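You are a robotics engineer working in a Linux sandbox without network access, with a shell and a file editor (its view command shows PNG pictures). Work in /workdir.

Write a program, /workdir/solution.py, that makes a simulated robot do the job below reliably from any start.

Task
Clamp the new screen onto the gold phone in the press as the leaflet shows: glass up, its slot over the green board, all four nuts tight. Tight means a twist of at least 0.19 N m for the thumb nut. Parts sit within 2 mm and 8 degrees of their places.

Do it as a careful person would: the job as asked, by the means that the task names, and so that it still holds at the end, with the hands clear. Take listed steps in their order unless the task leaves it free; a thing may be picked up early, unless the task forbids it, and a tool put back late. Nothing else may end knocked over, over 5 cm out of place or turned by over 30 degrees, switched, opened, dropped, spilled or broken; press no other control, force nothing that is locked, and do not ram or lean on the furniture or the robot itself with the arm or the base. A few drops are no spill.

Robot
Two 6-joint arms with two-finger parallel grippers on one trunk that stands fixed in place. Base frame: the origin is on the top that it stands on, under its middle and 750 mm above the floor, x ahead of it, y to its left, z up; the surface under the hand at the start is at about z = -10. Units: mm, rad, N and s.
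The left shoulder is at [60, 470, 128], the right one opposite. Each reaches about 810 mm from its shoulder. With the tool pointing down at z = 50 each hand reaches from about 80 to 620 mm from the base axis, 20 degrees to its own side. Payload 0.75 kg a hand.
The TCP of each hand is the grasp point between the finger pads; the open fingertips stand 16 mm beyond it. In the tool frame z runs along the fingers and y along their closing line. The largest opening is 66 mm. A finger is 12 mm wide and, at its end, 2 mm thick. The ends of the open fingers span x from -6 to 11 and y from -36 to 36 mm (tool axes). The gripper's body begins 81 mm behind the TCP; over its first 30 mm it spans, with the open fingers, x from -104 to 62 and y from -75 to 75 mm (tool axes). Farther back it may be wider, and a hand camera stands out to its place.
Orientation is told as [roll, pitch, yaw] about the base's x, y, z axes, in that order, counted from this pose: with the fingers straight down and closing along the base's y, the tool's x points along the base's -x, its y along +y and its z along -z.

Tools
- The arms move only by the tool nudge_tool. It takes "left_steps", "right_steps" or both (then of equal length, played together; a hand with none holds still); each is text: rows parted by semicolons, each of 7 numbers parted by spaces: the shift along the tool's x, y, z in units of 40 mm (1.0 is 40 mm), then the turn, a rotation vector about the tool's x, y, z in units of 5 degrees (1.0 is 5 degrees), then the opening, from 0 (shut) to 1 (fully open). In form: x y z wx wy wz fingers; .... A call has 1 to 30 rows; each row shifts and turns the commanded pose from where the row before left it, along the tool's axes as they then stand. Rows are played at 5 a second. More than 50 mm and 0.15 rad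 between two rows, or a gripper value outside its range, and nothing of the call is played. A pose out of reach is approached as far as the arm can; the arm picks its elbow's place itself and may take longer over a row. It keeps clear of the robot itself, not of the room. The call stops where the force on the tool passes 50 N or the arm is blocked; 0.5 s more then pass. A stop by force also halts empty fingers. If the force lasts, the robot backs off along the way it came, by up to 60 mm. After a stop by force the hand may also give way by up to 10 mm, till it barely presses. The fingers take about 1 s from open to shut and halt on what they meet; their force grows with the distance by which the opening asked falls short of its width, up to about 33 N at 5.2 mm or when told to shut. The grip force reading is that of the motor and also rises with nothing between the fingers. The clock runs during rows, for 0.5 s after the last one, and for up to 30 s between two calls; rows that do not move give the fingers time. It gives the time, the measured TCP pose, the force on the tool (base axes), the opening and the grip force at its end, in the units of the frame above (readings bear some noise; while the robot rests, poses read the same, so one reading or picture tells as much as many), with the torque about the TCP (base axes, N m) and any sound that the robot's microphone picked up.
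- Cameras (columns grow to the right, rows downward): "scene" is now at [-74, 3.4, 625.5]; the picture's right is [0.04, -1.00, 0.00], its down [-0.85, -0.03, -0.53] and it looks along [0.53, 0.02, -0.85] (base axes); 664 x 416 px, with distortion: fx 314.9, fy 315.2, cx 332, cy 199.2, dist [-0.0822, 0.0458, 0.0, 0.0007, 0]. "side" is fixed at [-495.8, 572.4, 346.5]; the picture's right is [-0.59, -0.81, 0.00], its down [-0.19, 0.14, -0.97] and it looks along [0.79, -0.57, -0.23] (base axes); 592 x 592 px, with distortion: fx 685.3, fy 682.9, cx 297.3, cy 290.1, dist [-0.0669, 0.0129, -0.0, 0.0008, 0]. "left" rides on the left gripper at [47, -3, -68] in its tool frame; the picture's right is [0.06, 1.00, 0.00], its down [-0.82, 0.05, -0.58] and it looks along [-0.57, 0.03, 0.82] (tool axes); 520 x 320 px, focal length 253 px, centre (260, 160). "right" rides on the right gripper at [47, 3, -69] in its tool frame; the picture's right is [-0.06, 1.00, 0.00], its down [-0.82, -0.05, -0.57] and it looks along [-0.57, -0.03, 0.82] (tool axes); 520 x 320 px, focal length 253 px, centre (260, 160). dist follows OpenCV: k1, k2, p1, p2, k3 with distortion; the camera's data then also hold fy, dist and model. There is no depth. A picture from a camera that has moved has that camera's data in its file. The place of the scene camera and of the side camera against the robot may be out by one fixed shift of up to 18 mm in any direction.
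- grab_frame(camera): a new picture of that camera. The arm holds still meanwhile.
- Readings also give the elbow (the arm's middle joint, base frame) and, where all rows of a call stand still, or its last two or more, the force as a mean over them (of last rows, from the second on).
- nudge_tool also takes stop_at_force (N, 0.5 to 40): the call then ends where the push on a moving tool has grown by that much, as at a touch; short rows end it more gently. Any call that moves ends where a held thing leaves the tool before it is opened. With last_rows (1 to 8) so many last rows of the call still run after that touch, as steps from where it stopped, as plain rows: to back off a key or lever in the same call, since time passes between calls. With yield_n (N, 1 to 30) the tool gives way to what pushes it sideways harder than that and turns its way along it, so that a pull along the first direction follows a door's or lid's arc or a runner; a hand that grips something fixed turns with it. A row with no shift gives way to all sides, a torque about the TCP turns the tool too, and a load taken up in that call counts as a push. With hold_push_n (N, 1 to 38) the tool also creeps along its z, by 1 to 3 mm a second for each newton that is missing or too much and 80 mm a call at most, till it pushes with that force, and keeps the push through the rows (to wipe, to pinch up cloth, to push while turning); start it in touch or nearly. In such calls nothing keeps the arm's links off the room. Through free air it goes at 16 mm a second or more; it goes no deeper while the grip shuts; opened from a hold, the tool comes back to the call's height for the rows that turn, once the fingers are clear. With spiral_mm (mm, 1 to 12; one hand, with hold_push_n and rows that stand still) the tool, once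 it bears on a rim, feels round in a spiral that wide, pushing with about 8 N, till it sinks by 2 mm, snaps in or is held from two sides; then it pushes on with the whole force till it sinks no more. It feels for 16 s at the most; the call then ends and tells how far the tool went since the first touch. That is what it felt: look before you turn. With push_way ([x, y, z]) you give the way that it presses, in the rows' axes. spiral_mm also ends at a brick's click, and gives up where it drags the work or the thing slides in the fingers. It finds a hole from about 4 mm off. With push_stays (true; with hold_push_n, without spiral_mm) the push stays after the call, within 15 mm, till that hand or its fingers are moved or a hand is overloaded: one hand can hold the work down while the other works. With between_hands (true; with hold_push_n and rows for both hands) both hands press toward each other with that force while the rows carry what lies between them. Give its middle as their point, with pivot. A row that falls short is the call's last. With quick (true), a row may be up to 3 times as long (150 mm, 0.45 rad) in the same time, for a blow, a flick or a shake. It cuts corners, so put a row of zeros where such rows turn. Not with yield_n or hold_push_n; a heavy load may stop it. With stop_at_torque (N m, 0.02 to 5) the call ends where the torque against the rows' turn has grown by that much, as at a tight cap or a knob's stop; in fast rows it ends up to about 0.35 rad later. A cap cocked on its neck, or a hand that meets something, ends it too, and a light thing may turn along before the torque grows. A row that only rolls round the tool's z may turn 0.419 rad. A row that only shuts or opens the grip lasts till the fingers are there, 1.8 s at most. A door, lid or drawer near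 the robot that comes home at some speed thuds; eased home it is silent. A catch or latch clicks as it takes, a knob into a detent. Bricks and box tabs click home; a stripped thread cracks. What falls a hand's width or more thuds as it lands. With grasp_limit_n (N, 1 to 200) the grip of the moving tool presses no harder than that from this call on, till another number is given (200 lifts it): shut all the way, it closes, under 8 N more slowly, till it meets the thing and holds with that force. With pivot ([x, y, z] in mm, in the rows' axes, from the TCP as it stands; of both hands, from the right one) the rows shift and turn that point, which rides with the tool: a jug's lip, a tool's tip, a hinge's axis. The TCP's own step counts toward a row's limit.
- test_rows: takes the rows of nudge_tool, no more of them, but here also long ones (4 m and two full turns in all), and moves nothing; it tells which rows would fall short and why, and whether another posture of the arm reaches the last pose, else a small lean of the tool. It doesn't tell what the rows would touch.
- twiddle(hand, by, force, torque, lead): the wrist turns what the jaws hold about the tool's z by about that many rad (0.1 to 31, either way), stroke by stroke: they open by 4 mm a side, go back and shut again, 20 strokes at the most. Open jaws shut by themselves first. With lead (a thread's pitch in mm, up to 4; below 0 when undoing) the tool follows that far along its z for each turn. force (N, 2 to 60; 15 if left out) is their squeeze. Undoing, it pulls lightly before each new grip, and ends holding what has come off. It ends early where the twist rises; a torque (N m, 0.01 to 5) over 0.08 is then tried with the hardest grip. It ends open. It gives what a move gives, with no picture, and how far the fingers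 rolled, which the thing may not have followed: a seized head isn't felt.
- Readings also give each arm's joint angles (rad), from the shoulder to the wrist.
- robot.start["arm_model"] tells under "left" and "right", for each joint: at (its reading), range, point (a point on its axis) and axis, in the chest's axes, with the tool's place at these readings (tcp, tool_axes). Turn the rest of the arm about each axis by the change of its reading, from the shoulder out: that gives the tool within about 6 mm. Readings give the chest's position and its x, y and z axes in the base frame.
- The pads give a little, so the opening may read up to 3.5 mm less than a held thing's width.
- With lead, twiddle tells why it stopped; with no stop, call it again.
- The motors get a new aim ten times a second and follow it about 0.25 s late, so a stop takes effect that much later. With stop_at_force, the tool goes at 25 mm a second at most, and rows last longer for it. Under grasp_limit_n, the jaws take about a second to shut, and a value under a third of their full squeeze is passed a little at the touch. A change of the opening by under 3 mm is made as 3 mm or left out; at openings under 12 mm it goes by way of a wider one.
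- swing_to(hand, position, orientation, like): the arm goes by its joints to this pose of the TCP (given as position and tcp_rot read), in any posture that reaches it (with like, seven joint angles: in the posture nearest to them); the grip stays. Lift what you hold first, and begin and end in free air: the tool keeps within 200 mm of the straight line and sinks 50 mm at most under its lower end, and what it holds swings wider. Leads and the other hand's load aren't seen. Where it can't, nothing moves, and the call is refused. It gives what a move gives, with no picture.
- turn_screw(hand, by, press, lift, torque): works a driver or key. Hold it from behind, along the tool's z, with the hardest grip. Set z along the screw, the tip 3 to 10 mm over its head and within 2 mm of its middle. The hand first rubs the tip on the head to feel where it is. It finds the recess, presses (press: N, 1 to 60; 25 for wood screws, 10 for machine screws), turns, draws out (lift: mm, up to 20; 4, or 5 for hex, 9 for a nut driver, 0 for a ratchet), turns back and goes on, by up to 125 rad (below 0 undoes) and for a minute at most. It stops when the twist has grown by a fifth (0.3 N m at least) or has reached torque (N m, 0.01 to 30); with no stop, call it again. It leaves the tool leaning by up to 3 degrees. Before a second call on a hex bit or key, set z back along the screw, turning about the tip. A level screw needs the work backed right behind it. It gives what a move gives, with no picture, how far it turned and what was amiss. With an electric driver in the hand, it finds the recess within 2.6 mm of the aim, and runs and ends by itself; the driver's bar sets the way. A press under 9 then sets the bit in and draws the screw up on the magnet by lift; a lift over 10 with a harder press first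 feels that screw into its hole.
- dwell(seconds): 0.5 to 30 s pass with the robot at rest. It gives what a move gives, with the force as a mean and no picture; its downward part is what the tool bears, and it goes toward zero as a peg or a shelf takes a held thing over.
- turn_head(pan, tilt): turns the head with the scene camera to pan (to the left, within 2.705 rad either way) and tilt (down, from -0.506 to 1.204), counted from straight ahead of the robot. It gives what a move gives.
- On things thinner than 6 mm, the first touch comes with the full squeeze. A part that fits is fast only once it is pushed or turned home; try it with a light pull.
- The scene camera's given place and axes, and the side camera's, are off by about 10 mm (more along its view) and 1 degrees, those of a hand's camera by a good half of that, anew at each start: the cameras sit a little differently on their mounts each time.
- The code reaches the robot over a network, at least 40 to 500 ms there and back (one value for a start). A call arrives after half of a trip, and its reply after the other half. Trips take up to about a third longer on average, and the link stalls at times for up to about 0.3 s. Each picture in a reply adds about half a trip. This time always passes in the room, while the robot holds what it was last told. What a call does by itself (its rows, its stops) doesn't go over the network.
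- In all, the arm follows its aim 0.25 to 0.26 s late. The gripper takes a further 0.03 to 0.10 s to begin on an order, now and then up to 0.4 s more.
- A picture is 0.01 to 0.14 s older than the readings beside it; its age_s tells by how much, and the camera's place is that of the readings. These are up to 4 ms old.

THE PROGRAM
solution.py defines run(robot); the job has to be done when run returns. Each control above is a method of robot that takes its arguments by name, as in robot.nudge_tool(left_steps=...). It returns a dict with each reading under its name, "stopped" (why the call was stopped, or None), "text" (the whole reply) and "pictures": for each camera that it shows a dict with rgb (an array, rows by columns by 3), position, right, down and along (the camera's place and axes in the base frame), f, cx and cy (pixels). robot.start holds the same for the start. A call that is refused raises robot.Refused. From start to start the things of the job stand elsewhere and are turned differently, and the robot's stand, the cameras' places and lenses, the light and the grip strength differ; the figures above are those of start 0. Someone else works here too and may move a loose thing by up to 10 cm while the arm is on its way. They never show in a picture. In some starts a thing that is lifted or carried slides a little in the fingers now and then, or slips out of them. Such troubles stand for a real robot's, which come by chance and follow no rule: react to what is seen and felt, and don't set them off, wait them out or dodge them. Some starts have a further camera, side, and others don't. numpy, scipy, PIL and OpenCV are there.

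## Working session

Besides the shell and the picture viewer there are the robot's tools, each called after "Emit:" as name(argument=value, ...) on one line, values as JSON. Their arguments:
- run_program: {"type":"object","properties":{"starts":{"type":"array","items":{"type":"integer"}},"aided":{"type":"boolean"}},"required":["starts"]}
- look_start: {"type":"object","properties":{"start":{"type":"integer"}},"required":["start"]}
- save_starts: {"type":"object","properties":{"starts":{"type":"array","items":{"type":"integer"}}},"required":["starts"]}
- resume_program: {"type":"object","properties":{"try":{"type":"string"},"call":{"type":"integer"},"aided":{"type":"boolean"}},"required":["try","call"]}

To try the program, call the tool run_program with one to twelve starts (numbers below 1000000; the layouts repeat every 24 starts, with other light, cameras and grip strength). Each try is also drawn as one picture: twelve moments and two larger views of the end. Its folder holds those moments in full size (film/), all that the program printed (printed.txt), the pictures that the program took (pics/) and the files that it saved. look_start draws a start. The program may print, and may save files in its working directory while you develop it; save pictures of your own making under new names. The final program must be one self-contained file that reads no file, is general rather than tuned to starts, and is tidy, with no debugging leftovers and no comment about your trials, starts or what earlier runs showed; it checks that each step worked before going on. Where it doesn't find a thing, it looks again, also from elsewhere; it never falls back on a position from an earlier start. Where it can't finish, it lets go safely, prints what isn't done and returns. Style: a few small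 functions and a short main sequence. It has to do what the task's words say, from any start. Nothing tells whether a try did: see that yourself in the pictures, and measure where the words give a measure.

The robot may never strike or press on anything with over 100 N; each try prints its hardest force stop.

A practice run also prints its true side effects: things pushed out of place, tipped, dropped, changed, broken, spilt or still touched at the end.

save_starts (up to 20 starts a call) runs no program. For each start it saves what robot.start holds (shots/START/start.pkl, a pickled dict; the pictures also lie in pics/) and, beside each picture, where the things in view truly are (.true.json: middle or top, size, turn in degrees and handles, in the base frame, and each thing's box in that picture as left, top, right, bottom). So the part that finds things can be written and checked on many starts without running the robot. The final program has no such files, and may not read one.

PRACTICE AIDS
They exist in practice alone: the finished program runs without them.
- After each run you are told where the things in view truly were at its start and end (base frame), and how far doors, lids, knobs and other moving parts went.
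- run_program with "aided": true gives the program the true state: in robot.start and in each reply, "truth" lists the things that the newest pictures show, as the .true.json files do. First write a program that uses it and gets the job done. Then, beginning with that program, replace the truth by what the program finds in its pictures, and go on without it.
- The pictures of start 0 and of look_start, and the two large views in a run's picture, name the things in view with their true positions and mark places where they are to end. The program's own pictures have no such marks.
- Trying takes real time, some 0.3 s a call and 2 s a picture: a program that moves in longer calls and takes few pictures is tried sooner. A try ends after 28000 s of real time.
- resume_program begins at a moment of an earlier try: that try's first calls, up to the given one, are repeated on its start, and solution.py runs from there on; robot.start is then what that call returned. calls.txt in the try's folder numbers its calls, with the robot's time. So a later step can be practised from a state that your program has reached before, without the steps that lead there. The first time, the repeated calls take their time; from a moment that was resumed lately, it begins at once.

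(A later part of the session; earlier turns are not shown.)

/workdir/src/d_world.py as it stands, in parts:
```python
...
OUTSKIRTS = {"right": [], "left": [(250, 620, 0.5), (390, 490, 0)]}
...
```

Emit:
run_program(starts=[139,96,123,120,128,6,9,10,11,12,13,15], aided=true)

```text
start 139: the program ran to its end; ended at 1568 s after 904 calls; force stops 0; side effects: none; picture: runs/069_start139/film.png
truly, at the start (base frame, mm): press base middle [247.0, 2.0, 24.0], turned -94.0 degrees; brass peg middle [423.0, 55.0, 8.0], turned 52.0 degrees; brass peg middle [425.0, 178.0, 8.0], turned 13.0 degrees; brass peg middle [331.0, 181.0, 8.0], turned 154.0 degrees; brass peg middle [376.0, 177.0, 8.0], turned -152.0 degrees; brass peg middle [145.0, 179.0, 8.0], turned 105.0 degrees; brass peg middle [375.0, 375.0, 8.0], turned 34.0 degrees; gold phone middle [45.0, -121.0, -5.0], turned -6.0 degrees; new screen middle [360.0, -276.0, 3.0], turned 22.0 degrees; blue rubber pad middle [554.0, -306.0, -6.0], turned 51.0 degrees; pressure plate middle [407.0, -454.0, -4.0], turned -68.0 degrees; red clamp bar middle [450.0, -49.0, -4.0], turned -175.0 degrees; red clamp bar middle [87.0, -331.0, -4.0], turned 69.0 degrees; yellow washer middle [132.0, 28.0, -6.0], turned -29.0 degrees; yellow washer middle [391.0, -30.0, -6.0], turned 137.0 degrees; yellow washer middle [423.0, 261.0, -6.0], turned -167.0 degrees
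truly, at the end (base frame, mm): 
DROP 725 phone [-37  53] z113 t4
772 no loose phone is in view.
end: fitted 6 call 904 t 2660 cpu 506

start 96: the program ran to its end; ended at 1559 s after 556 calls; force stops 0; side effects: press peg4 is still touched; picture: runs/069_start96/film.png
truly, at the start (base frame, mm): press base middle [305.0, 21.0, 25.0], turned -90.0 degrees; brass peg middle [257.0, 131.0, 8.0], turned 27.0 degrees; brass peg middle [337.0, 261.0, -4.0], turned -63.0 degrees; brass peg middle [314.0, 326.0, 8.0], turned 31.0 degrees; brass peg middle [50.0, 199.0, 8.0], turned -168.0 degrees; brass peg middle [516.0, 330.0, 8.0], turned -102.0 degrees; brass peg middle [292.0, -109.0, 8.0], turned 102.0 degrees; gold phone middle [178.0, -165.0, -6.0], turned 21.0 degrees; new screen middle [290.0, -234.0, 3.0], turned 5.0 degrees; blue rubber pad middle [241.0, -406.0, -7.0], turned -68.0 degrees; pressure plate middle [370.0, -291.0, -5.0], turned 6.0 degrees; red clamp bar middle [511.0, -216.0, -5.0], turned 19.0 degrees; red clamp bar middle [392.0, -159.0, -5.0], turned 0.0 degrees; yellow washer middle [308.0, 241.0, -7.0], turned -84.0 degrees; yellow washer middle [412.0, 119.0, -7.0], turned -171.0 degrees; yellow washer middle [161.0, 73.0, -7.0], turned -8.0 degrees
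truly, at the end (base frame, mm): press base middle [305.0, 21.0, 25.0], turned -90.0 degrees; brass peg middle [340.0, 69.0, 11.0], turned 57.0 degrees; brass peg middle [340.0, -27.0, 11.0], turned -2.0 degrees; brass peg middle [271.0, 69.0, 11.0], turned -59.0 degrees; brass peg middle [305.0, 87.0, 11.0], turned -123.0 degrees; brass peg middle [407.0, 33.0, 19.0], turned -1.0 degrees; brass peg middle [305.0, -45.0, 11.0], turned 101.0 degrees; gold phone middle [229.0, -97.0, 2.0], turned 49.0 degrees; new screen middle [290.0, -234.0, 3.0], turned 5.0 degrees; blue rubber pad middle [241.0, -406.0, -7.0], turned -68.0 degrees; pressure plate middle [370.0, -291.0, -5.0], turned 6.0 degrees; red clamp bar middle [511.0, -216.0, -5.0], turned 19.0 degrees; red clamp bar middle [392.0, -159.0, -5.0], turned 0.0 degrees; yellow washer middle [308.0, 241.0, -7.0], turned -84.0 degrees; yellow washer middle [412.0, 119.0, -7.0], turned -171.0 degrees; yellow washer middle [161.0, 73.0, -7.0], turned -8.0 degrees
EJECT 385 6 -> 5  grip<new<approach<fit_in [(47, -21, 22, 89)]
DROP 387 phone [-118   78] z11 t8
  STOCK 434 6 -> 5
TIME LIMIT
end: fitted 5 call 556 t 2700 cpu 537

start 123: the program ran to its end; ended at 1913 s after 1264 calls; force stops 0; side effects: none; picture: runs/069_start123/film.png
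truly, at the start (base frame, mm): press base middle [229.0, 64.0, 30.0], turned 1.0 degrees; brass peg middle [393.0, 203.0, 12.0], turned 178.0 degrees; brass peg middle [238.0, 329.0, 12.0], turned 163.0 degrees; brass peg middle [342.0, 203.0, 12.0], turned -86.0 degrees; brass peg middle [408.0, 243.0, 12.0], turned 33.0 degrees; brass peg middle [449.0, 234.0, 12.0], turned 170.0 degrees; brass peg middle [396.0, -215.0, 12.0], turned -163.0 degrees; gold phone middle [128.0, -81.0, -1.0], turned 50.0 degrees; new screen middle [268.0, -210.0, 7.0], turned 25.0 degrees; blue rubber pad middle [161.0, -328.0, -2.0], turned -170.0 degrees; pressure plate middle [448.0, -315.0, 0.0], turned 41.0 degrees; red clamp bar middle [304.0, -66.0, 0.0], turned -92.0 degrees; red clamp bar middle [452.0, -101.0, 0.0], turned -3.0 degrees; yellow washer middle [408.0, 342.0, -2.0], turned 131.0 degrees; yellow washer middle [229.0, 373.0, -2.0], turned -78.0 degrees; yellow washer middle [306.0, 290.0, -2.0], turned 50.0 degrees
truly, at the end (base frame, mm): press base middle [230.0, 63.0, 30.0], turned 0.0 degrees; brass peg middle [297.0, 64.0, 16.0], turned 173.0 degrees; brass peg middle [163.0, 63.0, 16.0], turned 165.0 degrees; brass peg middle [181.0, 98.0, 16.0], turned -134.0 degrees; brass peg middle [181.0, 28.0, 16.0], turned 45.0 degrees; brass peg middle [279.0, 29.0, 16.0], turned 45.0 degrees; brass peg middle [380.0, 68.0, 1.0], turned 135.0 degrees; gold phone middle [231.0, 64.0, 15.0], turned -179.0 degrees; new screen middle [229.0, 71.0, 20.0], turned -171.0 degrees; blue rubber pad middle [161.0, -328.0, -2.0], turned -170.0 degrees; pressure plate middle [448.0, -315.0, 0.0], turned 41.0 degrees; red clamp bar middle [304.0, -66.0, 0.0], turned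 -92.0 degrees; red clamp bar middle [452.0, -101.0, 0.0], turned -3.0 degrees; yellow washer middle [408.0, 342.0, -2.0], turned 131.0 degrees; yellow washer middle [229.0, 373.0, -2.0], turned -78.0 degrees; yellow washer middle [306.0, 290.0, -2.0], turned 50.0 degrees
DROP 471 phone [ -65 -108] z13 t7
EJECT 709 6 -> 4  grip<new<release<fit_in [(166, 70, 6, 90), (64, 71, 6, 90)]
  STOCK 716 8 -> 6
903 the peg does not lie on its seat.
907 no grasp takes a peg to its place.
1033 the fingers do not get round the peg.
TIME LIMIT
end: fitted 7 call 1264 t 2700 cpu 392 sc3.6

start 120: the program ran to its end; ended at 1967 s after 928 calls; force stops 0; side effects: press peg5 is still touched; picture: runs/069_start120/film.png
truly, at the start (base frame, mm): press base middle [305.0, 21.0, 25.0], turned -90.0 degrees; brass peg middle [257.0, 131.0, 8.0], turned 27.0 degrees; brass peg middle [343.0, 265.0, -4.0], turned -62.0 degrees; brass peg middle [314.0, 326.0, 8.0], turned 31.0 degrees; brass peg middle [50.0, 199.0, 8.0], turned -168.0 degrees; brass peg middle [516.0, 330.0, 8.0], turned -102.0 degrees; brass peg middle [292.0, -109.0, 8.0], turned 102.0 degrees; gold phone middle [178.0, -165.0, -6.0], turned 21.0 degrees; new screen middle [290.0, -234.0, 3.0], turned 5.0 degrees; blue rubber pad middle [241.0, -406.0, -7.0], turned -68.0 degrees; pressure plate middle [370.0, -291.0, -5.0], turned 6.0 degrees; red clamp bar middle [511.0, -216.0, -5.0], turned 19.0 degrees; red clamp bar middle [392.0, -159.0, -5.0], turned 0.0 degrees; yellow washer middle [311.0, 242.0, -7.0], turned -84.0 degrees; yellow washer middle [412.0, 119.0, -7.0], turned -171.0 degrees; yellow washer middle [161.0, 73.0, -7.0], turned -8.0 degrees
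truly, at the end (base frame, mm): press base middle [305.0, 21.0, 25.0], turned -90.0 degrees; brass peg middle [340.0, 70.0, 11.0], turned 56.0 degrees; brass peg middle [340.0, -27.0, 11.0], turned -87.0 degrees; brass peg middle [271.0, 69.0, 11.0], turned -61.0 degrees; brass peg middle [305.0, 87.0, 11.0], turned -139.0 degrees; brass peg middle [271.0, -27.0, 11.0], turned -72.0 degrees; brass peg middle [397.0, 205.0, -4.0], turned -166.0 degrees; gold phone middle [306.0, 22.0, 10.0], turned 90.0 degrees; new screen middle [458.0, -177.0, -9.0], turned 101.0 degrees; blue rubber pad middle [241.0, -406.0, -7.0], turned -68.0 degrees; pressure plate middle [370.0, -293.0, -5.0], turned 4.0 degrees; red clamp bar middle [511.0, -216.0, -5.0], turned 18.0 degrees; red clamp bar middle [392.0, -159.0, -5.0], turned 0.0 degrees; yellow washer middle [311.0, 242.0, -7.0], turned -84.0 degrees; yellow washer middle [412.0, 119.0, -7.0], turned -171.0 degrees; yellow washer middle [161.0, 73.0, -7.0], turned -8.0 degrees
EJECT 574 6 -> 5  grip<new<approach<fit_in [(182, 22, 6, 90)]
DROP 576 screen
  STOCK 623 7 -> 6
TIME LIMIT
end: fitted 6 call 928 t 2700 cpu 432

start 128: the program ran to its end; ended at 1691 s after 766 calls; force stops 0; side effects: press pad is still touched; picture: runs/069_start128/film.png
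truly, at the start (base frame, mm): press base middle [288.0, -22.0, 31.0], turned -91.0 degrees; brass peg middle [474.0, 194.0, 14.0], turned 121.0 degrees; brass peg middle [404.0, -67.0, 14.0], turned 38.0 degrees; brass peg middle [180.0, -59.0, 14.0], turned 40.0 degrees; brass peg middle [148.0, 68.0, 14.0], turned -78.0 degrees; brass peg middle [351.0, 161.0, 14.0], turned -115.0 degrees; brass peg middle [355.0, 103.0, 14.0], turned -170.0 degrees; gold phone middle [350.0, -178.0, 1.0], turned -13.0 degrees; new screen middle [224.0, -317.0, 9.0], turned 36.0 degrees; blue rubber pad middle [259.0, -457.0, 0.0], turned 161.0 degrees; pressure plate middle [485.0, -408.0, 1.0], turned -52.0 degrees; red clamp bar middle [417.0, 8.0, 1.0], turned -135.0 degrees; red clamp bar middle [84.0, -138.0, 1.0], turned 151.0 degrees; yellow washer middle [338.0, -253.0, 0.0], turned -33.0 degrees; yellow washer middle [359.0, 317.0, 0.0], turned -115.0 degrees; yellow washer middle [445.0, 153.0, 0.0], turned 160.0 degrees
truly, at the end (base frame, mm): press base middle [290.0, -24.0, 31.0], turned -92.0 degrees; brass peg middle [254.0, -70.0, 17.0], turned 105.0 degrees; brass peg middle [288.0, -89.0, 17.0], turned 49.0 degrees; brass peg middle [322.0, -72.0, 17.0], turned 7.0 degrees; brass peg middle [326.0, 22.0, 17.0], turned -67.0 degrees; brass peg middle [293.0, 41.0, 17.0], turned -137.0 degrees; brass peg middle [258.0, 24.0, 17.0], turned 128.0 degrees; gold phone middle [290.0, -24.0, 17.0], turned 88.0 degrees; new screen middle [291.0, -23.0, 21.0], turned -92.0 degrees; blue rubber pad middle [290.0, -23.0, 29.0], turned -92.0 degrees; pressure plate middle [485.0, -408.0, 1.0], turned -52.0 degrees; red clamp bar middle [417.0, 8.0, 1.0], turned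 -135.0 degrees; red clamp bar middle [84.0, -138.0, 1.0], turned 151.0 degrees; yellow washer middle [338.0, -253.0, 0.0], turned -33.0 degrees; yellow washer middle [359.0, 317.0, 0.0], turned -115.0 degrees; yellow washer middle [445.0, 153.0, 0.0], turned 160.0 degrees
DROP 334 phone [-139  -50] z3 t0
   !! stopped 425  row 8 (right hand): the held thing left the tool; the commanded pose is now the
425 the right arm was stopped: stopped in row 8 (right hand): the held thing left the tool; the commanded pose is now the measured one.
493 the screen is not in the hand.
DROP 630 pad [-14  -8] z34 t7
TIME LIMIT
end: fitted 8 call 766 t 2701 cpu 444

start 6: the program ran to its end; ended at 1881 s after 1045 calls; force stops 0; side effects: none; picture: runs/069_start6/film.png
truly, at the start (base frame, mm): press base middle [258.0, -45.0, 32.0], turned 5.0 degrees; brass peg middle [322.0, 207.0, 15.0], turned 165.0 degrees; brass peg middle [407.0, -41.0, 15.0], turned -118.0 degrees; brass peg middle [419.0, 301.0, 15.0], turned 149.0 degrees; brass peg middle [371.0, 32.0, 15.0], turned 150.0 degrees; brass peg middle [476.0, -90.0, 15.0], turned 154.0 degrees; brass peg middle [338.0, 65.0, 15.0], turned 84.0 degrees; gold phone middle [175.0, -193.0, 2.0], turned -139.0 degrees; new screen middle [235.0, -317.0, 11.0], turned 3.0 degrees; blue rubber pad middle [308.0, -542.0, 1.0], turned 59.0 degrees; pressure plate middle [415.0, -454.0, 3.0], turned 100.0 degrees; red clamp bar middle [415.0, -167.0, 3.0], turned -1.0 degrees; red clamp bar middle [468.0, -302.0, 3.0], turned -113.0 degrees; yellow washer middle [173.0, 237.0, 1.0], turned -22.0 degrees; yellow washer middle [410.0, 178.0, 1.0], turned -94.0 degrees; yellow washer middle [401.0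, 112.0, 1.0], turned -142.0 degrees
truly, at the end (base frame, mm): press base middle [258.0, -45.0, 32.0], turned 5.0 degrees; brass peg middle [192.0, -50.0, 20.0], turned 140.0 degrees; brass peg middle [213.0, -83.0, 19.0], turned 171.0 degrees; brass peg middle [308.0, -75.0, 19.0], turned 61.0 degrees; brass peg middle [302.0, -6.0, 19.0], turned -9.0 degrees; brass peg middle [323.0, -39.0, 19.0], turned -156.0 degrees; brass peg middle [208.0, -14.0, 19.0], turned 139.0 degrees; gold phone middle [258.0, -44.0, 18.0], turned -176.0 degrees; new screen middle [256.0, -44.0, 23.0], turned 5.0 degrees; blue rubber pad middle [255.0, -44.0, 27.0], turned 5.0 degrees; pressure plate middle [255.0, -43.0, 34.0], turned -175.0 degrees; red clamp bar middle [287.0, -42.0, 44.0], turned 5.0 degrees; red clamp bar middle [229.0, -48.0, 46.0], turned 5.0 degrees; yellow washer middle [173.0, 237.0, 1.0], turned -22.0 degrees; yellow washer middle [410.0, 178.0, 1.0], turned -94.0 degrees; yellow washer middle [401.0, 112.0, 1.0], turned -142.0 degrees
DROP 334 phone [-12   0] z32 t12
DROP 765 screen [ -18 -103] z1 t0
DROP 906 bar [ -9 -96] z13 t8
end: fitted 12 call 1045 t 2592 cpu 336

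start 9: the program ran to its end; ended at 1283 s after 591 calls; force stops 1, the hardest at 60 N; side effects: none; picture: runs/069_start9/film.png
truly, at the start (base frame, mm): press base middle [263.0, -115.0, 33.0], turned -92.0 degrees; brass peg middle [182.0, 129.0, 14.0], turned 165.0 degrees; brass peg middle [427.0, 139.0, 14.0], turned -117.0 degrees; brass peg middle [101.0, 29.0, 14.0], turned -163.0 degrees; brass peg middle [160.0, 93.0, 14.0], turned -137.0 degrees; brass peg middle [399.0, 32.0, 14.0], turned -15.0 degrees; brass peg middle [361.0, -121.0, 14.0], turned 4.0 degrees; gold phone middle [357.0, -282.0, -1.0], turned 128.0 degrees; new screen middle [158.0, -283.0, 6.0], turned 9.0 degrees; blue rubber pad middle [273.0, -496.0, -2.0], turned -17.0 degrees; pressure plate middle [430.0, -539.0, 0.0], turned -143.0 degrees; red clamp bar middle [446.0, -346.0, 0.0], turned 179.0 degrees; red clamp bar middle [410.0, -64.0, 0.0], turned -72.0 degrees; yellow washer middle [108.0, 114.0, -2.0], turned 114.0 degrees; yellow washer middle [378.0, 207.0, -2.0], turned -59.0 degrees; yellow washer middle [446.0, 192.0, -2.0], turned -122.0 degrees
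truly, at the end (base frame, mm): press base middle [263.0, -115.0, 33.0], turned -92.0 degrees; brass peg middle [304.0, -63.0, 18.0], turned 148.0 degrees; brass peg middle [266.0, -41.0, 18.0], turned -135.0 degrees; brass peg middle [226.0, -59.0, 18.0], turned 180.0 degrees; brass peg middle [300.0, -170.0, 18.0], turned -155.0 degrees; brass peg middle [221.0, -166.0, 18.0], turned 55.0 degrees; brass peg middle [261.0, -190.0, 19.0], turned -77.0 degrees; gold phone middle [279.0, -145.0, 35.0], turned -126.0 degrees; new screen middle [158.0, -283.0, 6.0], turned 9.0 degrees; blue rubber pad middle [273.0, -496.0, -2.0], turned -17.0 degrees; pressure plate middle [430.0, -539.0, 0.0], turned -143.0 degrees; red clamp bar middle [446.0, -346.0, 0.0], turned 179.0 degrees; red clamp bar middle [410.0, -64.0, 0.0], turned -72.0 degrees; yellow washer middle [108.0, 114.0, -2.0], turned 114.0 degrees; yellow washer middle [378.0, 207.0, -2.0], turned -59.0 degrees; yellow washer middle [446.0, 192.0, -2.0], turned -122.0 degrees
DROP 376 phone [-28 -15] z40 t38
511 the fingers do not get round the phone.
   !! stopped 591  row 4 (right hand): the force on the tool passed its limit at 60 N (the reading
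end: fitted 6 call 591 t 2598 cpu 533

start 10: the program ran to its end; ended at 1467 s after 912 calls; force stops 0; side effects: none; picture: runs/069_start10/film.png
truly, at the start (base frame, mm): press base middle [287.0, 31.0, 31.0], turned -85.0 degrees; brass peg middle [304.0, 224.0, 14.0], turned 170.0 degrees; brass peg middle [167.0, 130.0, 14.0], turned 42.0 degrees; brass peg middle [148.0, -57.0, 14.0], turned -174.0 degrees; brass peg middle [442.0, 164.0, 14.0], turned 46.0 degrees; brass peg middle [199.0, -3.0, 14.0], turned -155.0 degrees; brass peg middle [322.0, 335.0, 14.0], turned -109.0 degrees; gold phone middle [235.0, -147.0, 0.0], turned -4.0 degrees; new screen middle [405.0, -193.0, 9.0], turned 26.0 degrees; blue rubber pad middle [168.0, -331.0, -1.0], turned 26.0 degrees; pressure plate middle [487.0, -346.0, 1.0], turned -153.0 degrees; red clamp bar middle [400.0, 73.0, 1.0], turned 40.0 degrees; red clamp bar middle [381.0, -107.0, 1.0], turned 78.0 degrees; yellow washer middle [384.0, 212.0, -1.0], turned 4.0 degrees; yellow washer middle [59.0, 304.0, -1.0], turned -68.0 degrees; yellow washer middle [158.0, -18.0, -1.0], turned -59.0 degrees
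truly, at the end (base frame, mm): press base middle [287.0, 31.0, 31.0], turned -85.0 degrees; brass peg middle [326.0, -14.0, 17.0], turned -99.0 degrees; brass peg middle [317.0, 81.0, 17.0], turned 81.0 degrees; brass peg middle [281.0, 96.0, 17.0], turned -160.0 degrees; brass peg middle [248.0, 75.0, 17.0], turned -22.0 degrees; brass peg middle [293.0, -35.0, 17.0], turned -96.0 degrees; brass peg middle [257.0, -20.0, 17.0], turned 40.0 degrees; gold phone middle [286.0, 31.0, 16.0], turned -85.0 degrees; new screen middle [287.0, 31.0, 21.0], turned -85.0 degrees; blue rubber pad middle [287.0, 32.0, 25.0], turned -85.0 degrees; pressure plate middle [286.0, 29.0, 33.0], turned -85.0 degrees; red clamp bar middle [283.0, 61.0, 45.0], turned 95.0 degrees; red clamp bar middle [289.0, 1.0, 42.0], turned 95.0 degrees; yellow washer middle [384.0, 212.0, -1.0], turned 4.0 degrees; yellow washer middle [59.0, 304.0, -1.0], turned -68.0 degrees; yellow washer middle [158.0, -18.0, -1.0], turned -59.0 degrees
DROP 359 phone [-13   9] z34 t13
DROP 546 pad [-24  10] z38 t8
DROP 814 bar [ 22 -18] z46 t0
end: fitted 12 call 912 t 1908 cpu 194 ph1.3 pl3.3

start 11: the program ran to its end; ended at 1247 s after 475 calls; force stops 0; side effects: none; picture: runs/069_start11/film.png
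truly, at the start (base frame, mm): press base middle [286.0, -55.0, 34.0], turned -96.0 degrees; brass peg middle [372.0, 201.0, 17.0], turned 140.0 degrees; brass peg middle [434.0, 183.0, 17.0], turned 23.0 degrees; brass peg middle [361.0, 324.0, 17.0], turned -31.0 degrees; brass peg middle [421.0, 240.0, 17.0], turned 142.0 degrees; brass peg middle [167.0, -65.0, 17.0], turned 153.0 degrees; brass peg middle [360.0, 274.0, 17.0], turned 95.0 degrees; gold phone middle [288.0, -218.0, 3.0], turned 174.0 degrees; new screen middle [363.0, -332.0, 11.0], turned -13.0 degrees; blue rubber pad middle [236.0, -452.0, 2.0], turned -129.0 degrees; pressure plate middle [521.0, -481.0, 4.0], turned 35.0 degrees; red clamp bar middle [134.0, -165.0, 4.0], turned 156.0 degrees; red clamp bar middle [425.0, -146.0, 4.0], turned 161.0 degrees; yellow washer middle [395.0, -233.0, 2.0], turned 33.0 degrees; yellow washer middle [392.0, -38.0, 2.0], turned 37.0 degrees; yellow washer middle [444.0, 29.0, 2.0], turned 151.0 degrees
truly, at the end (base frame, mm): press base middle [286.0, -55.0, 34.0], turned -96.0 degrees; brass peg middle [275.0, 13.0, 19.0], turned 81.0 degrees; brass peg middle [326.0, -10.0, 21.0], turned -13.0 degrees; brass peg middle [252.0, 71.0, 5.0], turned -144.0 degrees; brass peg middle [256.0, -3.0, 21.0], turned 46.0 degrees; brass peg middle [241.0, -67.0, 19.0], turned 33.0 degrees; brass peg middle [246.0, -100.0, 21.0], turned 69.0 degrees; gold phone middle [178.0, -112.0, 3.0], turned -96.0 degrees; new screen middle [363.0, -332.0, 11.0], turned -13.0 degrees; blue rubber pad middle [236.0, -452.0, 2.0], turned -129.0 degrees; pressure plate middle [521.0, -481.0, 4.0], turned 35.0 degrees; red clamp bar middle [127.0, -164.0, 4.0], turned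 167.0 degrees; red clamp bar middle [425.0, -146.0, 4.0], turned 161.0 degrees; yellow washer middle [395.0, -233.0, 2.0], turned 33.0 degrees; yellow washer middle [392.0, -38.0, 2.0], turned 37.0 degrees; yellow washer middle [444.0, 29.0, 2.0], turned 151.0 degrees
EJECT 296 6 -> 3  grip<new<approach<fit_in [(-66, -18, 20, 90), (-121, -46, 6, 90), (16, -43, 20, 90)]
DROP 298 phone
343 no loose phone is in view.
end: fitted 6 call 475 t 2312 cpu 411

start 12: the program ran to its end; ended at 1674 s after 933 calls; force stops 0; side effects: none; picture: runs/069_start12/film.png
truly, at the start (base frame, mm): press base middle [254.0, -18.0, 31.0], turned -90.0 degrees; brass peg middle [302.0, 374.0, 12.0], turned -161.0 degrees; brass peg middle [323.0, 211.0, 12.0], turned -137.0 degrees; brass peg middle [112.0, 212.0, 12.0], turned 175.0 degrees; brass peg middle [269.0, 341.0, 12.0], turned 164.0 degrees; brass peg middle [312.0, 93.0, 12.0], turned 161.0 degrees; brass peg middle [144.0, 16.0, 12.0], turned 93.0 degrees; gold phone middle [65.0, -163.0, -3.0], turned -126.0 degrees; new screen middle [236.0, -192.0, 5.0], turned -9.0 degrees; blue rubber pad middle [326.0, -425.0, -4.0], turned 86.0 degrees; pressure plate middle [516.0, -262.0, -2.0], turned -56.0 degrees; red clamp bar middle [413.0, -24.0, -2.0], turned -106.0 degrees; red clamp bar middle [380.0, -216.0, -2.0], turned 6.0 degrees; yellow washer middle [386.0, 153.0, -4.0], turned -165.0 degrees; yellow washer middle [93.0, -35.0, -4.0], turned -74.0 degrees; yellow washer middle [331.0, 137.0, -4.0], turned -38.0 degrees
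truly, at the end (base frame, mm): press base middle [255.0, -17.0, 31.0], turned -91.0 degrees; brass peg middle [217.0, 37.0, 16.0], turned 65.0 degrees; brass peg middle [255.0, 57.0, 16.0], turned -153.0 degrees; brass peg middle [294.0, 36.0, 16.0], turned -170.0 degrees; brass peg middle [216.0, -70.0, 16.0], turned -49.0 degrees; brass peg middle [292.0, -70.0, 16.0], turned 144.0 degrees; brass peg middle [254.0, -90.0, 16.0], turned 75.0 degrees; gold phone middle [255.0, -17.0, 15.0], turned -91.0 degrees; new screen middle [255.0, -15.0, 20.0], turned -91.0 degrees; blue rubber pad middle [255.0, -18.0, 25.0], turned 90.0 degrees; pressure plate middle [254.0, -19.0, 33.0], turned 89.0 degrees; red clamp bar middle [253.0, -50.0, 47.0], turned -91.0 degrees; red clamp bar middle [254.0, 16.0, 44.0], turned -90.0 degrees; yellow washer middle [386.0, 153.0, -4.0], turned -165.0 degrees; yellow washer middle [93.0, -35.0, -4.0], turned -74.0 degrees; yellow washer middle [331.0, 137.0, -4.0], turned -38.0 degrees
DROP 471 phone [-24 107] z4 t0
DROP 616 pad [-24  -4] z41 t7
DROP 831 bar [-129  -68] z5 t0
end: fitted 12 call 933 t 2098 cpu 210 pa2.3 pl2.5

start 13: the program ran to its end; ended at 2099 s after 1011 calls; force stops 0; side effects: bank case was pushed out of place; picture: runs/069_start13/film.png
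truly, at the start (base frame, mm): press base middle [297.0, -30.0, 33.0], turned -92.0 degrees; brass peg middle [211.0, 77.0, 15.0], turned -105.0 degrees; brass peg middle [422.0, 324.0, 15.0], turned -66.0 degrees; brass peg middle [455.0, -28.0, 15.0], turned -97.0 degrees; brass peg middle [410.0, 128.0, 15.0], turned -130.0 degrees; brass peg middle [196.0, -120.0, 15.0], turned -161.0 degrees; brass peg middle [498.0, 135.0, 15.0], turned -144.0 degrees; gold phone middle [347.0, -202.0, 1.0], turned 87.0 degrees; new screen middle [206.0, -288.0, 8.0], turned 0.0 degrees; blue rubber pad middle [254.0, -427.0, -1.0], turned 18.0 degrees; pressure plate middle [449.0, -346.0, 2.0], turned 22.0 degrees; red clamp bar middle [139.0, 31.0, 2.0], turned -143.0 degrees; red clamp bar middle [468.0, -168.0, 2.0], turned -159.0 degrees; yellow washer middle [432.0, 175.0, -1.0], turned -49.0 degrees; yellow washer middle [349.0, 107.0, -1.0], turned 101.0 degrees; yellow washer middle [383.0, -73.0, -1.0], turned 106.0 degrees
truly, at the end (base frame, mm): press base middle [297.0, -30.0, 33.0], turned -92.0 degrees; brass peg middle [336.0, 21.0, 19.0], turned -106.0 degrees; brass peg middle [262.0, 22.0, 19.0], turned -173.0 degrees; brass peg middle [333.0, -81.0, 19.0], turned -102.0 degrees; brass peg middle [299.0, 41.0, 19.0], turned -145.0 degrees; brass peg middle [295.0, -100.0, 19.0], turned -176.0 degrees; brass peg middle [259.0, -80.0, 19.0], turned -162.0 degrees; gold phone middle [297.0, -29.0, 18.0], turned 88.0 degrees; new screen middle [298.0, -28.0, 23.0], turned 89.0 degrees; blue rubber pad middle [298.0, -28.0, 27.0], turned 89.0 degrees; pressure plate middle [297.0, -31.0, 35.0], turned 90.0 degrees; red clamp bar middle [295.0, -62.0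, 48.0], turned 88.0 degrees; red clamp bar middle [288.0, -92.0, 50.0], turned -130.0 degrees; yellow washer middle [432.0, 175.0, -1.0], turned -49.0 degrees; yellow washer middle [349.0, 107.0, -1.0], turned 101.0 degrees; yellow washer middle [383.0, -73.0, -1.0], turned 106.0 degrees
DROP 344 screen [-118   30] z11 t9
DROP 516 plate [-122  -60] z12 t17
DROP 635 bar [-62   5] z53 t90
750 no loose bar is in view.
937 the fingers do not get round the bar.
973 the bar is not in the hand.
TIME LIMIT
end: fitted 11 call 1011 t 2700 cpu 373

start 15: the program ran to its end; ended at 1419 s after 503 calls; force stops 0; side effects: none; picture: runs/069_start15/film.png
truly, at the start (base frame, mm): press base middle [191.0, -33.0, 38.0], turned 171.0 degrees; brass peg middle [412.0, -32.0, 19.0], turned 143.0 degrees; brass peg middle [394.0, 26.0, 19.0], turned 124.0 degrees; brass peg middle [70.0, 134.0, 19.0], turned 118.0 degrees; brass peg middle [424.0, 174.0, 19.0], turned -14.0 degrees; brass peg middle [321.0, -140.0, 19.0], turned 93.0 degrees; brass peg middle [361.0, 371.0, 19.0], turned 68.0 degrees; gold phone middle [540.0, -408.0, 4.0], turned 51.0 degrees; new screen middle [218.0, -295.0, 12.0], turned -26.0 degrees; blue rubber pad middle [415.0, -408.0, 3.0], turned 85.0 degrees; pressure plate middle [65.0, -267.0, 5.0], turned -73.0 degrees; red clamp bar middle [411.0, -137.0, 5.0], turned 6.0 degrees; red clamp bar middle [541.0, -241.0, 5.0], turned -88.0 degrees; yellow washer middle [154.0, 261.0, 3.0], turned -40.0 degrees; yellow washer middle [294.0, 260.0, 3.0], turned -97.0 degrees; yellow washer middle [428.0, 111.0, 3.0], turned 100.0 degrees
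truly, at the end (base frame, mm): press base middle [191.0, -33.0, 38.0], turned 171.0 degrees; brass peg middle [238.0, -79.0, 23.0], turned -58.0 degrees; brass peg middle [250.0, -3.0, 23.0], turned -35.0 degrees; brass peg middle [118.0, -21.0, 23.0], turned 156.0 degrees; brass peg middle [144.0, 13.0, 23.0], turned 53.0 degrees; brass peg middle [263.0, -44.0, 23.0], turned 130.0 degrees; brass peg middle [132.0, -63.0, 23.0], turned 43.0 degrees; gold phone middle [227.0, -69.0, 47.0], turned -14.0 degrees; new screen middle [218.0, -295.0, 12.0], turned -26.0 degrees; blue rubber pad middle [415.0, -408.0, 3.0], turned 85.0 degrees; pressure plate middle [65.0, -267.0, 5.0], turned -73.0 degrees; red clamp bar middle [411.0, -137.0, 5.0], turned 6.0 degrees; red clamp bar middle [541.0, -241.0, 5.0], turned -88.0 degrees; yellow washer middle [154.0, 261.0, 3.0], turned -40.0 degrees; yellow washer middle [294.0, 260.0, 3.0], turned -97.0 degrees; yellow washer middle [428.0, 111.0, 3.0], turned 100.0 degrees
DROP 326 phone [-39  34] z47 t61
371 no loose phone is in view.
end: fitted 6 call 503 t 2633 cpu 527
```

```bash
cd /workdir
./tt 069_start123 682 712; for s in 6 10 12 13 128; do echo == $s; n=$(grep -n "CONFIRM screen" runs/069_start$s/trace.txt | tail -1 | cut -d: -f1); sed -n "$((n-16)),${n}p" runs/069_start$s/trace.txt | grep -E "lower|trim|load|CONF" | sed 's/  */ /g' | cut -c1-100; done
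```

```text
 682 move z110.0 [ 1.4 -4.7 -3.4 -0.7 -0. -0.1] F [-3.2 -5.3 -1.9]
 684 grip 65.9 0.0
 685 move z45.0 [-1. 3. 0.6 0.1 0.3 0.3] F [-0.1 1.2 3.3]
 686 move z19.5 [ 0.1 0.3 0.1 -0.1 0.1 -0.2] F [1.3 1.9 3.9]
 687 refit screen 1.00 [-0.4 0.4 0.8 0. -0. 0. ] z12.0
 688 lower z10.5 [ 0.1 0.1 0. 0.1 -0.1 -0.1] F [0.3 1.7 3.3]
 689 refit screen 1.00 [ 0.1 -0.2 0.2 -0. -0. -0. ] z12.2
 690 grip 56.2 10.0
 691 move z34.5 [-0.4 -2.2 -1.7 -0.2 -0.1 0.1] F [-0.7 -1.5 -6.2]
 692 load 1.00 [-2.6 0.8 2.6] pitch -0.2
 694 move z110.0 [ 3.4 0.8 -1.3 -0.4 -0.3 -0.3] F [ -5.7 -19.8 -5.1]
 695 load 0.93 [-2.5 0.8 2.6] pitch -0.2
 695 refit press 0.92 [-0.8 -1.6 0.6 -0. -0. -0.1] z-0.0
 696 move z77.0 [ 1.5 -1. -3.4 -0.4 -0.1 -0.2] F [ 7. 21.1 0.9]
 697 move z41.3 [-0. 1. 0.8 0.5 -0.1 0.3] F [1.8 2.8 3.9]
 698 load 0.93 [-2.5 0.8 2.6] pitch -0.2
 698 refit press 0.87 [ 0.1 -0. 0.4 0.1 -0.2 0.1] z0.4
 700 trim [ 0.3 -1.8] moved [-0.2 -2.9]
 702 trim [0.3 0.5] moved [0. 0.]
 703 lower z34.1 [ 0.6 1.6 2.6 0.3 -0.3 0. ] F [1.3 1.8 3.5]
 704 lower z32.1 [ 0.2 1.1 0.1 0.3 -0.1 0. ] F [1.9 6.6 2.3]
 705 lower z26.3 [ 0.1 1. 0.8 0.5 -0.2 0. ] F [0.7 5.5 3.1]
 707 trim [0.6 0.6] moved [-0.1 -0.6]
 708 grip 56.5 4.8
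EJECT 709 6 -> 4 grip<new<release<fit_in [(166, 70, 6, 90), (64, 71, 6, 90)]
 709 grip 65.9 0.1
 710 move z86.0 [ 1.3 1.6 4.4 1. -0.6 -0.1] F [-0.5 -0.6 -5.7]
 711 grip 65.9 0.0
 712 refit press 0.87 [ 0.3 0.3 -0.2 -0.1 -0. -0. ] z0.2
 712 refit screen 1.00 [ 3.1 1.8 0.2 -0. 0. 2.8] z23.8
 712 CONFIRM screen [3.1 1.8 0.2]
step 8 pad call 712 t 1237
== 6
 801 load 1.00 [-0.7 0.1 -1.9] pitch 9.5
 803 trim [ 0.9 -2.5] moved [ 2.6 -2.2]
 805 trim [-0.9 -0.1] moved [-0.9 -0.3]
 806 lower z37.2 [-0.8 -0.7 1.3 -0.1 0.1 0.2] F [0.8 1.2 3.5]
 807 lower z32.3 [-1.1 -0.7 1.9 -0.1 0.1 0.3] F [0. 1.4 4.1]
 808 lower z27.3 [-1.2 -0.7 0.9 -0.1 0.3 0.3] F [0.6 1.5 2.7]
 810 trim [0.6 1.3] moved [-0.2 -0.5]
 812 trim [0.4 0.9] moved [1.9 0.8]
 817 CONFIRM screen [ 1.2 -0.2 0.1]
== 10
 450 load 1.00 [-0.6 -0.6 2.3] pitch -0.6
 452 trim [-0.4 -0.9] moved [-0.6 -1.4]
 453 lower z33.2 [-0.6 -1. -1. 0.1 -0. -0. ] F [1.2 4.6 1.8]
 454 lower z29.4 [-0.3 -0.6 3.5 0.2 -0.1 0.3] F [-4.7 -9. 0. ]
 455 lower z27.4 [ 0.3 0. 2.8 0.1 -0.2 0.2] F [ -6.3 -14.4 -1.5]
 456 lower z25.5 [-0.9 -0.6 2.4 0.1 -0. 0.1] F [1.5 2. 3. ]
 458 trim [1.3 1.7] moved [0.6 0.5]
 463 CONFIRM screen [-0.5 1. 0.4]
== 12
 582 load 0.96 [-2.4 -0.4 1.2] pitch 0.4
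 584 trim [ 1.6 -0.6] moved [ 2. -1.8]
 586 trim [-0.2 0.6] moved [0. 0.]
 587 lower z38.6 [ 1. 1.8 1.6 0.4 -0.2 0. ] F [1.4 1.3 2.7]
 588 lower z33.3 [ 0.3 2.3 2.8 0.6 -0.1 -0.1] F [0.9 0.8 2.7]
 589 lower z31.3 [ 0.1 1.8 1.1 0.7 -0.1 -0. ] F [1.3 2.5 1.5]
 590 lower z27.9 [ 0.6 0.9 1.7 0.4 -0.2 -0. ] F [ 0. -3.7 0.7]
 592 trim [-0.7 0.9] moved [-0.9 0.5]
 597 CONFIRM screen [-0.3 0.9 0.2]
== 13
 415 load 1.00 [-2.6 -0.1 -0.1] pitch 7.7
 417 trim [-0.1 -1.6] moved [-1.4 -3.1]
 419 trim [0.6 0.7] moved [ 1.4 -0.2]
 421 trim [-0. 0.6] moved [0.2 1.5]
 422 lower z38.8 [ 0.6 1.4 2.3 0.4 -0.2 -0. ] F [0.4 1.8 2.6]
 423 lower z33.2 [-0.2 0.8 0.2 0.3 -0. 0. ] F [-1.6 -3.9 1.5]
 424 lower z27.6 [ 0.4 1.6 1.9 0.6 -0.1 0.1] F [0.7 0.6 2.3]
 426 trim [-0.5 -0.9] moved [-0.7 -2. ]
 431 CONFIRM screen [-0.6 0.8 -0. ]
== 128
 586 load 1.00 [-1.6 0.2 -1.9] pitch 8.7
 588 trim [-0.2 -1.7] moved [-0.9 -0.3]
 590 trim [ 0.4 -0.7] moved [-0.9 -2. ]
 592 trim [0.5 0.2] moved [ 0. -0.]
 593 lower z36.9 [ 0.4 0. 2.8 0.1 -0.1 0.1] F [0.9 2.2 3.4]
 594 lower z34.9 [-0.1 -0.7 1.9 0.1 -0.1 0.1] F [0.3 2.2 2.1]
 595 lower z32.0 [ 1.2 -0.7 1.9 -0.2 -0.3 0. ] F [ -5.8 -10.3 -0.3]
 596 lower z27.0 [ 1.1 -0.7 2.3 -0.1 -0.4 0.1] F [-0.5 1.4 3. ]
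 598 trim [0.8 1.8] moved [0.5 0.8]
 603 CONFIRM screen [-0.7 0.2 0.4]
```

```bash
cd /workdir && grep -H EJECT runs/0{58,59,60,61,66}_start*/trace.txt | sed 's/runs.//; s/.trace.txt//' | grep -v "^059" | cut -c1-150 | head -24; ./tt 061_start128 505 530 | grep -v "refit press"; for r in runs/06[2-8]_start123*; do echo $r; cut -c1-210 $r/printed.txt | head -4; done
```

```text
058_start17:EJECT 407 6 -> 5 open p2 [-1.1  0.9  0.8] grip<new<fit_in<install [(76, -132, 7, 90)]
058_start17:EJECT 722 5 -> 4 regrip grip<new<fit_in<install [(-76, 6, 23, 2), (51, -176, 7, 90)]
058_start23:EJECT 363 6 -> 5 open p2 [-0.4 -0.1 -0. ] grip<new<fit_in<install [(-116, -42, 6, 90)]
060_start12:EJECT 736 6 -> 5 phone open m1 F2 grip<new<<lambda><release [(52, -2, 33, 90)]
060_start96:EJECT 405 6 -> 4 phone open m1 F2 grip<new<<lambda><release [(78, 52, 19, 91), (53, -98, 6, 90)]
060_start96:EJECT 532 5 -> 4 peg open m1 F6 grip<new<<lambda><release [(-146, 14, 6, 90), (53, -98, 6, 90)]
060_start96:EJECT 734 5 -> 4 peg open m1 F4 grip<new<<lambda><release [(-334, 64, 16, 131), (-175, 28, 6, 90)]
061_start120:EJECT 491 6 -> 5  grip<new<release<fit_in [(45, 83, 6, 90)]
061_start120:EJECT 704 6 -> 5  grip<new<release<fit_in [(-125, -1, 6, 90)]
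061_start123:EJECT 505 6 -> 4  grip<new<release<fit_in [(124, 25, 6, 90), (-55, -96, 6, 90)]
061_start123:EJECT 1343 6 -> 5  push<new<move<carry [(102, 4, 110, 27)]
061_start123:EJECT 2179 6 -> 3  push<new<move<turn_next_nut [(-67, 0, 38, 6), (-49, 34, 36, 6), (-48, -35, 36, 6)]
061_start128:EJECT 518 6 -> 5  grip<new<release<fit_in [(241, -15, 5, 90)]
061_start128:EJECT 1108 6 -> 5  push<new<move<fit_in [(47, -33, 38, 1)]
066_start123:EJECT 563 6 -> 5  swivel<new<clamp<run [(46, 23, 22, 89)]
066_start123:EJECT 805 5 -> 4  grip<new<clamp<run [(67, 3, 26, 17), (46, 23, 22, 89)]
066_start127:EJECT 920 6 -> 4  grip<new<<lambda><rec [(49, 40, 20, 90), (151, -14, 6, 90)]
066_start139:EJECT 323 6 -> 0  push<new<move<clamp [(15, 32, 19, 90), (-48, 83, 6, 90), (122, 51, 6, 90)]
 505 load 0.03 0.03 0.03 1.00 [-2.6 0.2 1.5] pitch 0.8
 506 move z110.0 [-0.5 0.7 1.8 -0.3 -0.1 -0.6] F [ -4.7 -11.2 -3. ]
 507 load 1.00 [-2.3 0.2 1.4] pitch 1.2
 508 move z77.0 [-0.3 0.7 -4. -0.4 -0. 0.3] F [-0.4 1.1 3.7]
 509 move z41.1 [-1.4 0.9 0.7 0.2 0.2 0.1] F [0.1 0.7 4.1]
 510 load 0.98 [-2.3 0.2 1.4] pitch 1.2
 512 trim [ 1.1 -0.9] moved [ 1. -1.]
 513 lower z33.2 [ 0.6 -0.1 0.5 -0. -0. -0.1] F [-0.3 0.5 3. ]
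 514 lower z27.5 [ 1.6 0.1 0.4 -0.3 -0.1 0.1] F [ 0. -0.8 2.7]
 515 lower z21.8 [ 2. -0.1 1.9 -0.3 -0.2 0.2] F [-0.1 -1.6 5. ]
 516 rest z22.2 [-0. 0. 1.4 0. 0. 0. ] F [-1.8 -4.5 4. ]
 517 grip 55.0 4.4
EJECT 518 6 -> 5 grip<new<release<fit_in [(241, -15, 5, 90)]
 518 grip 65.9 0.0
 519 move z86.0 [ 1.9 1.6 2.8 -0.1 -0.2 0.1] F [-0.4 -0.9 -4. ]
 520 grip 65.9 0.1
 521 refit screen 1.00 [-1.3 -0.3 0.3 0. -0. -0.6] z22.8
 521 CONFIRM screen [-0.4 1.3 0.3]
step 8 pad call 521 t 1040
 522 move z199.8 [ 1.4 -3.4 -1.8 0.3 -0. 0. ] F [ 1.2 -0.1 -5.1]
 523 refit peg 0.76 [-0.3 -1. -0. 0. 0. 0.2] z4.2
 523 refit peg 0.82 [-0.2 -0.3 -0. 0. 0. 0.3] z4.2
 529 pad [ 252. -459.] q0.97 right 0 [0. 0. 0.] cost 2.6 
 530 move z110.0 [-3.2 5.8 -1.8 1.3 -0.3 0.1] F [4.8 3.3 2.2]
runs/062_start123
56.5 4.2 P[230, 64, 30]/1/0 (66 -0.2 21 t0) (-67 -0.8 21 t0) (-49.4 34.9 21 t0) (-48.6 -35.2 21 t0) (48.4 -34.8 21 t0) (47.6 35.2 21 t0) (-1 0 20 t0) (-1 0 29 t0)
65.9 0.0 False P[230, 64, 30]/1/0 (66 -0.2 21 t0) (-67 -0.8 21 t0) (-49.4 34.9 21 t0) (-68.7 -39.8 19 t90) (46.4 -36.8 22 t10) (48.6 35.2 21 t0) (-0 -1 20 t0) (1 -1 25 t0)
runs/063_start123
56.5 4.2 P[230, 64, 30]/1/0 (66 -0.2 21 t0) (-67 -0.8 21 t0) (-49.4 34.9 21 t0) (-48.6 -35.2 21 t0) (48.4 -34.8 21 t0) (47.6 35.2 21 t0) (-1 0 20 t0) (-1 0 29 t0)
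dwell 5.6 5.9 5.9 5.8 P[230, 64, 30]/1/0 (66 -0.2 21 t0) (-67 -0.8 21 t0) (-49.4 34.9 21 t0) (-48.6 -35.2 21 t0) (48.4 -34.8 21 t0) (47.6 35.2 21 t0) (-1 0 20 t0) (-1 0 29 t0)
65.9 0.1 False P[229, 63, 30]/1/0 (67 0.8 21 t0) (-66 1.2 21 t0) (-47.4 35.8 21 t0) (-89.8 -100.4 6 t90) (48.4 -34.8 21 t0) (48.6 35.2 21 t0) (1 -0 20 t0) (-1 -1 25 t0)
open 2.7
runs/064_start123
56.5 4.2 P[230, 64, 30]/1/0 (66 -0 21 t0 y149) (-67 -1 21 t0 y134) (-49 35 21 t0 y-41) (-49 -35 21 t0 y34) (48 -35 21 t0 y49) (48 35 21 t0 y-118) (-1 0 20 t0 y-179) (-1 0 29 t0 y-179)
56.5 4.3 False P[230, 64, 30]/1/0 (66 -0 21 t0 y149) (-67 -1 21 t0 y134) (-49 35 21 t0 y-41) (-49 -35 21 t0 y34) (48 -35 21 t0 y49) (48 35 21 t0 y-118) (-1 0 20 t0 y-179) (-1 0 29 t0 y-179)
dwell 5.0
60.1 0.1 False P[230, 64, 30]/1/0 (66 -0 21 t0 y148) (-67 -1 21 t0 y136) (-48 35 21 t0 y-44) (-49 -35 21 t0 y46) (48 -35 21 t0 y47) (48 35 21 t0 y-121) (0 0 20 t0 y-178) (1 -0 25 t0 y-178)
runs/065_start123
   !! stopped 622  row 2 (right hand): the held thing left the tool; the commanded pose is now the
   !! stopped 866  row 4 (right hand): the held thing left the tool; the commanded pose is now the
Stopping, since the right arm was stopped: stopped in row 4 (right hand): the held thing left the tool; the commanded pose is now the measured one.
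Not done: a screen is not in its place; a pad is not in its place; a plate is not in its place; a bar is not in its place; a washer is not in its place; a nut is not in its place; the nuts are not all tight.
runs/066_start123
EJECT 563 6 -> 5  swivel<new<clamp<run [(46, 23, 22, 89)]
EJECT 805 5 -> 4  grip<new<clamp<run [(67, 3, 26, 17), (46, 23, 22, 89)]
end: fitted 6 call 1212 t 1676 cpu 76 
runs/067_start123
[-1.3 -1.9  1.4] P[230, 64, 30]/1/0 (66 -0 21 t0 y149) (-68 -1 21 t3 y134) (-49 35 21 t0 y-41) (-49 -36 22 t4 y34) (48 -36 22 t5 y49) (48 35 21 t0 y-118) (-1 0 20 t0 y-179) (-2 -2 30 t1 y-179)
65.9 0.1 False P[230, 64, 30]/1/0 (66 -0 21 t0 y149) (-67 -1 21 t0 y134) (-48 35 21 t0 y-44) (-49 -35 21 t0 y46) (48 -36 21 t0 y47) (48 34 21 t0 y-118) (-1 0 20 t0 y-179) (-0 -1 25 t0 y-179)
runs/068_start123
[-0.4  0.5  3.9] P[230, 64, 30]/1/0 (66 -0 21 t0 y149) (-67 -1 21 t0 y134) (-49 35 21 t0 y-41) (-49 -35 21 t0 y34) (48 -35 21 t0 y49) (48 35 21 t0 y-118) (-1 0 20 t0 y-179) (-1 0 32 t0 y-179)
65.9 0.1 False P[230, 64, 30]/1/0 (66 -0 21 t0 y149) (-67 -1 21 t0 y134) (-49 35 21 t0 y-41) (-49 -35 21 t0 y34) (48 -35 21 t0 y49) (48 35 21 t0 y-118) (-1 0 20 t0 y-179) (-1 0 25 t0 y-179)
```

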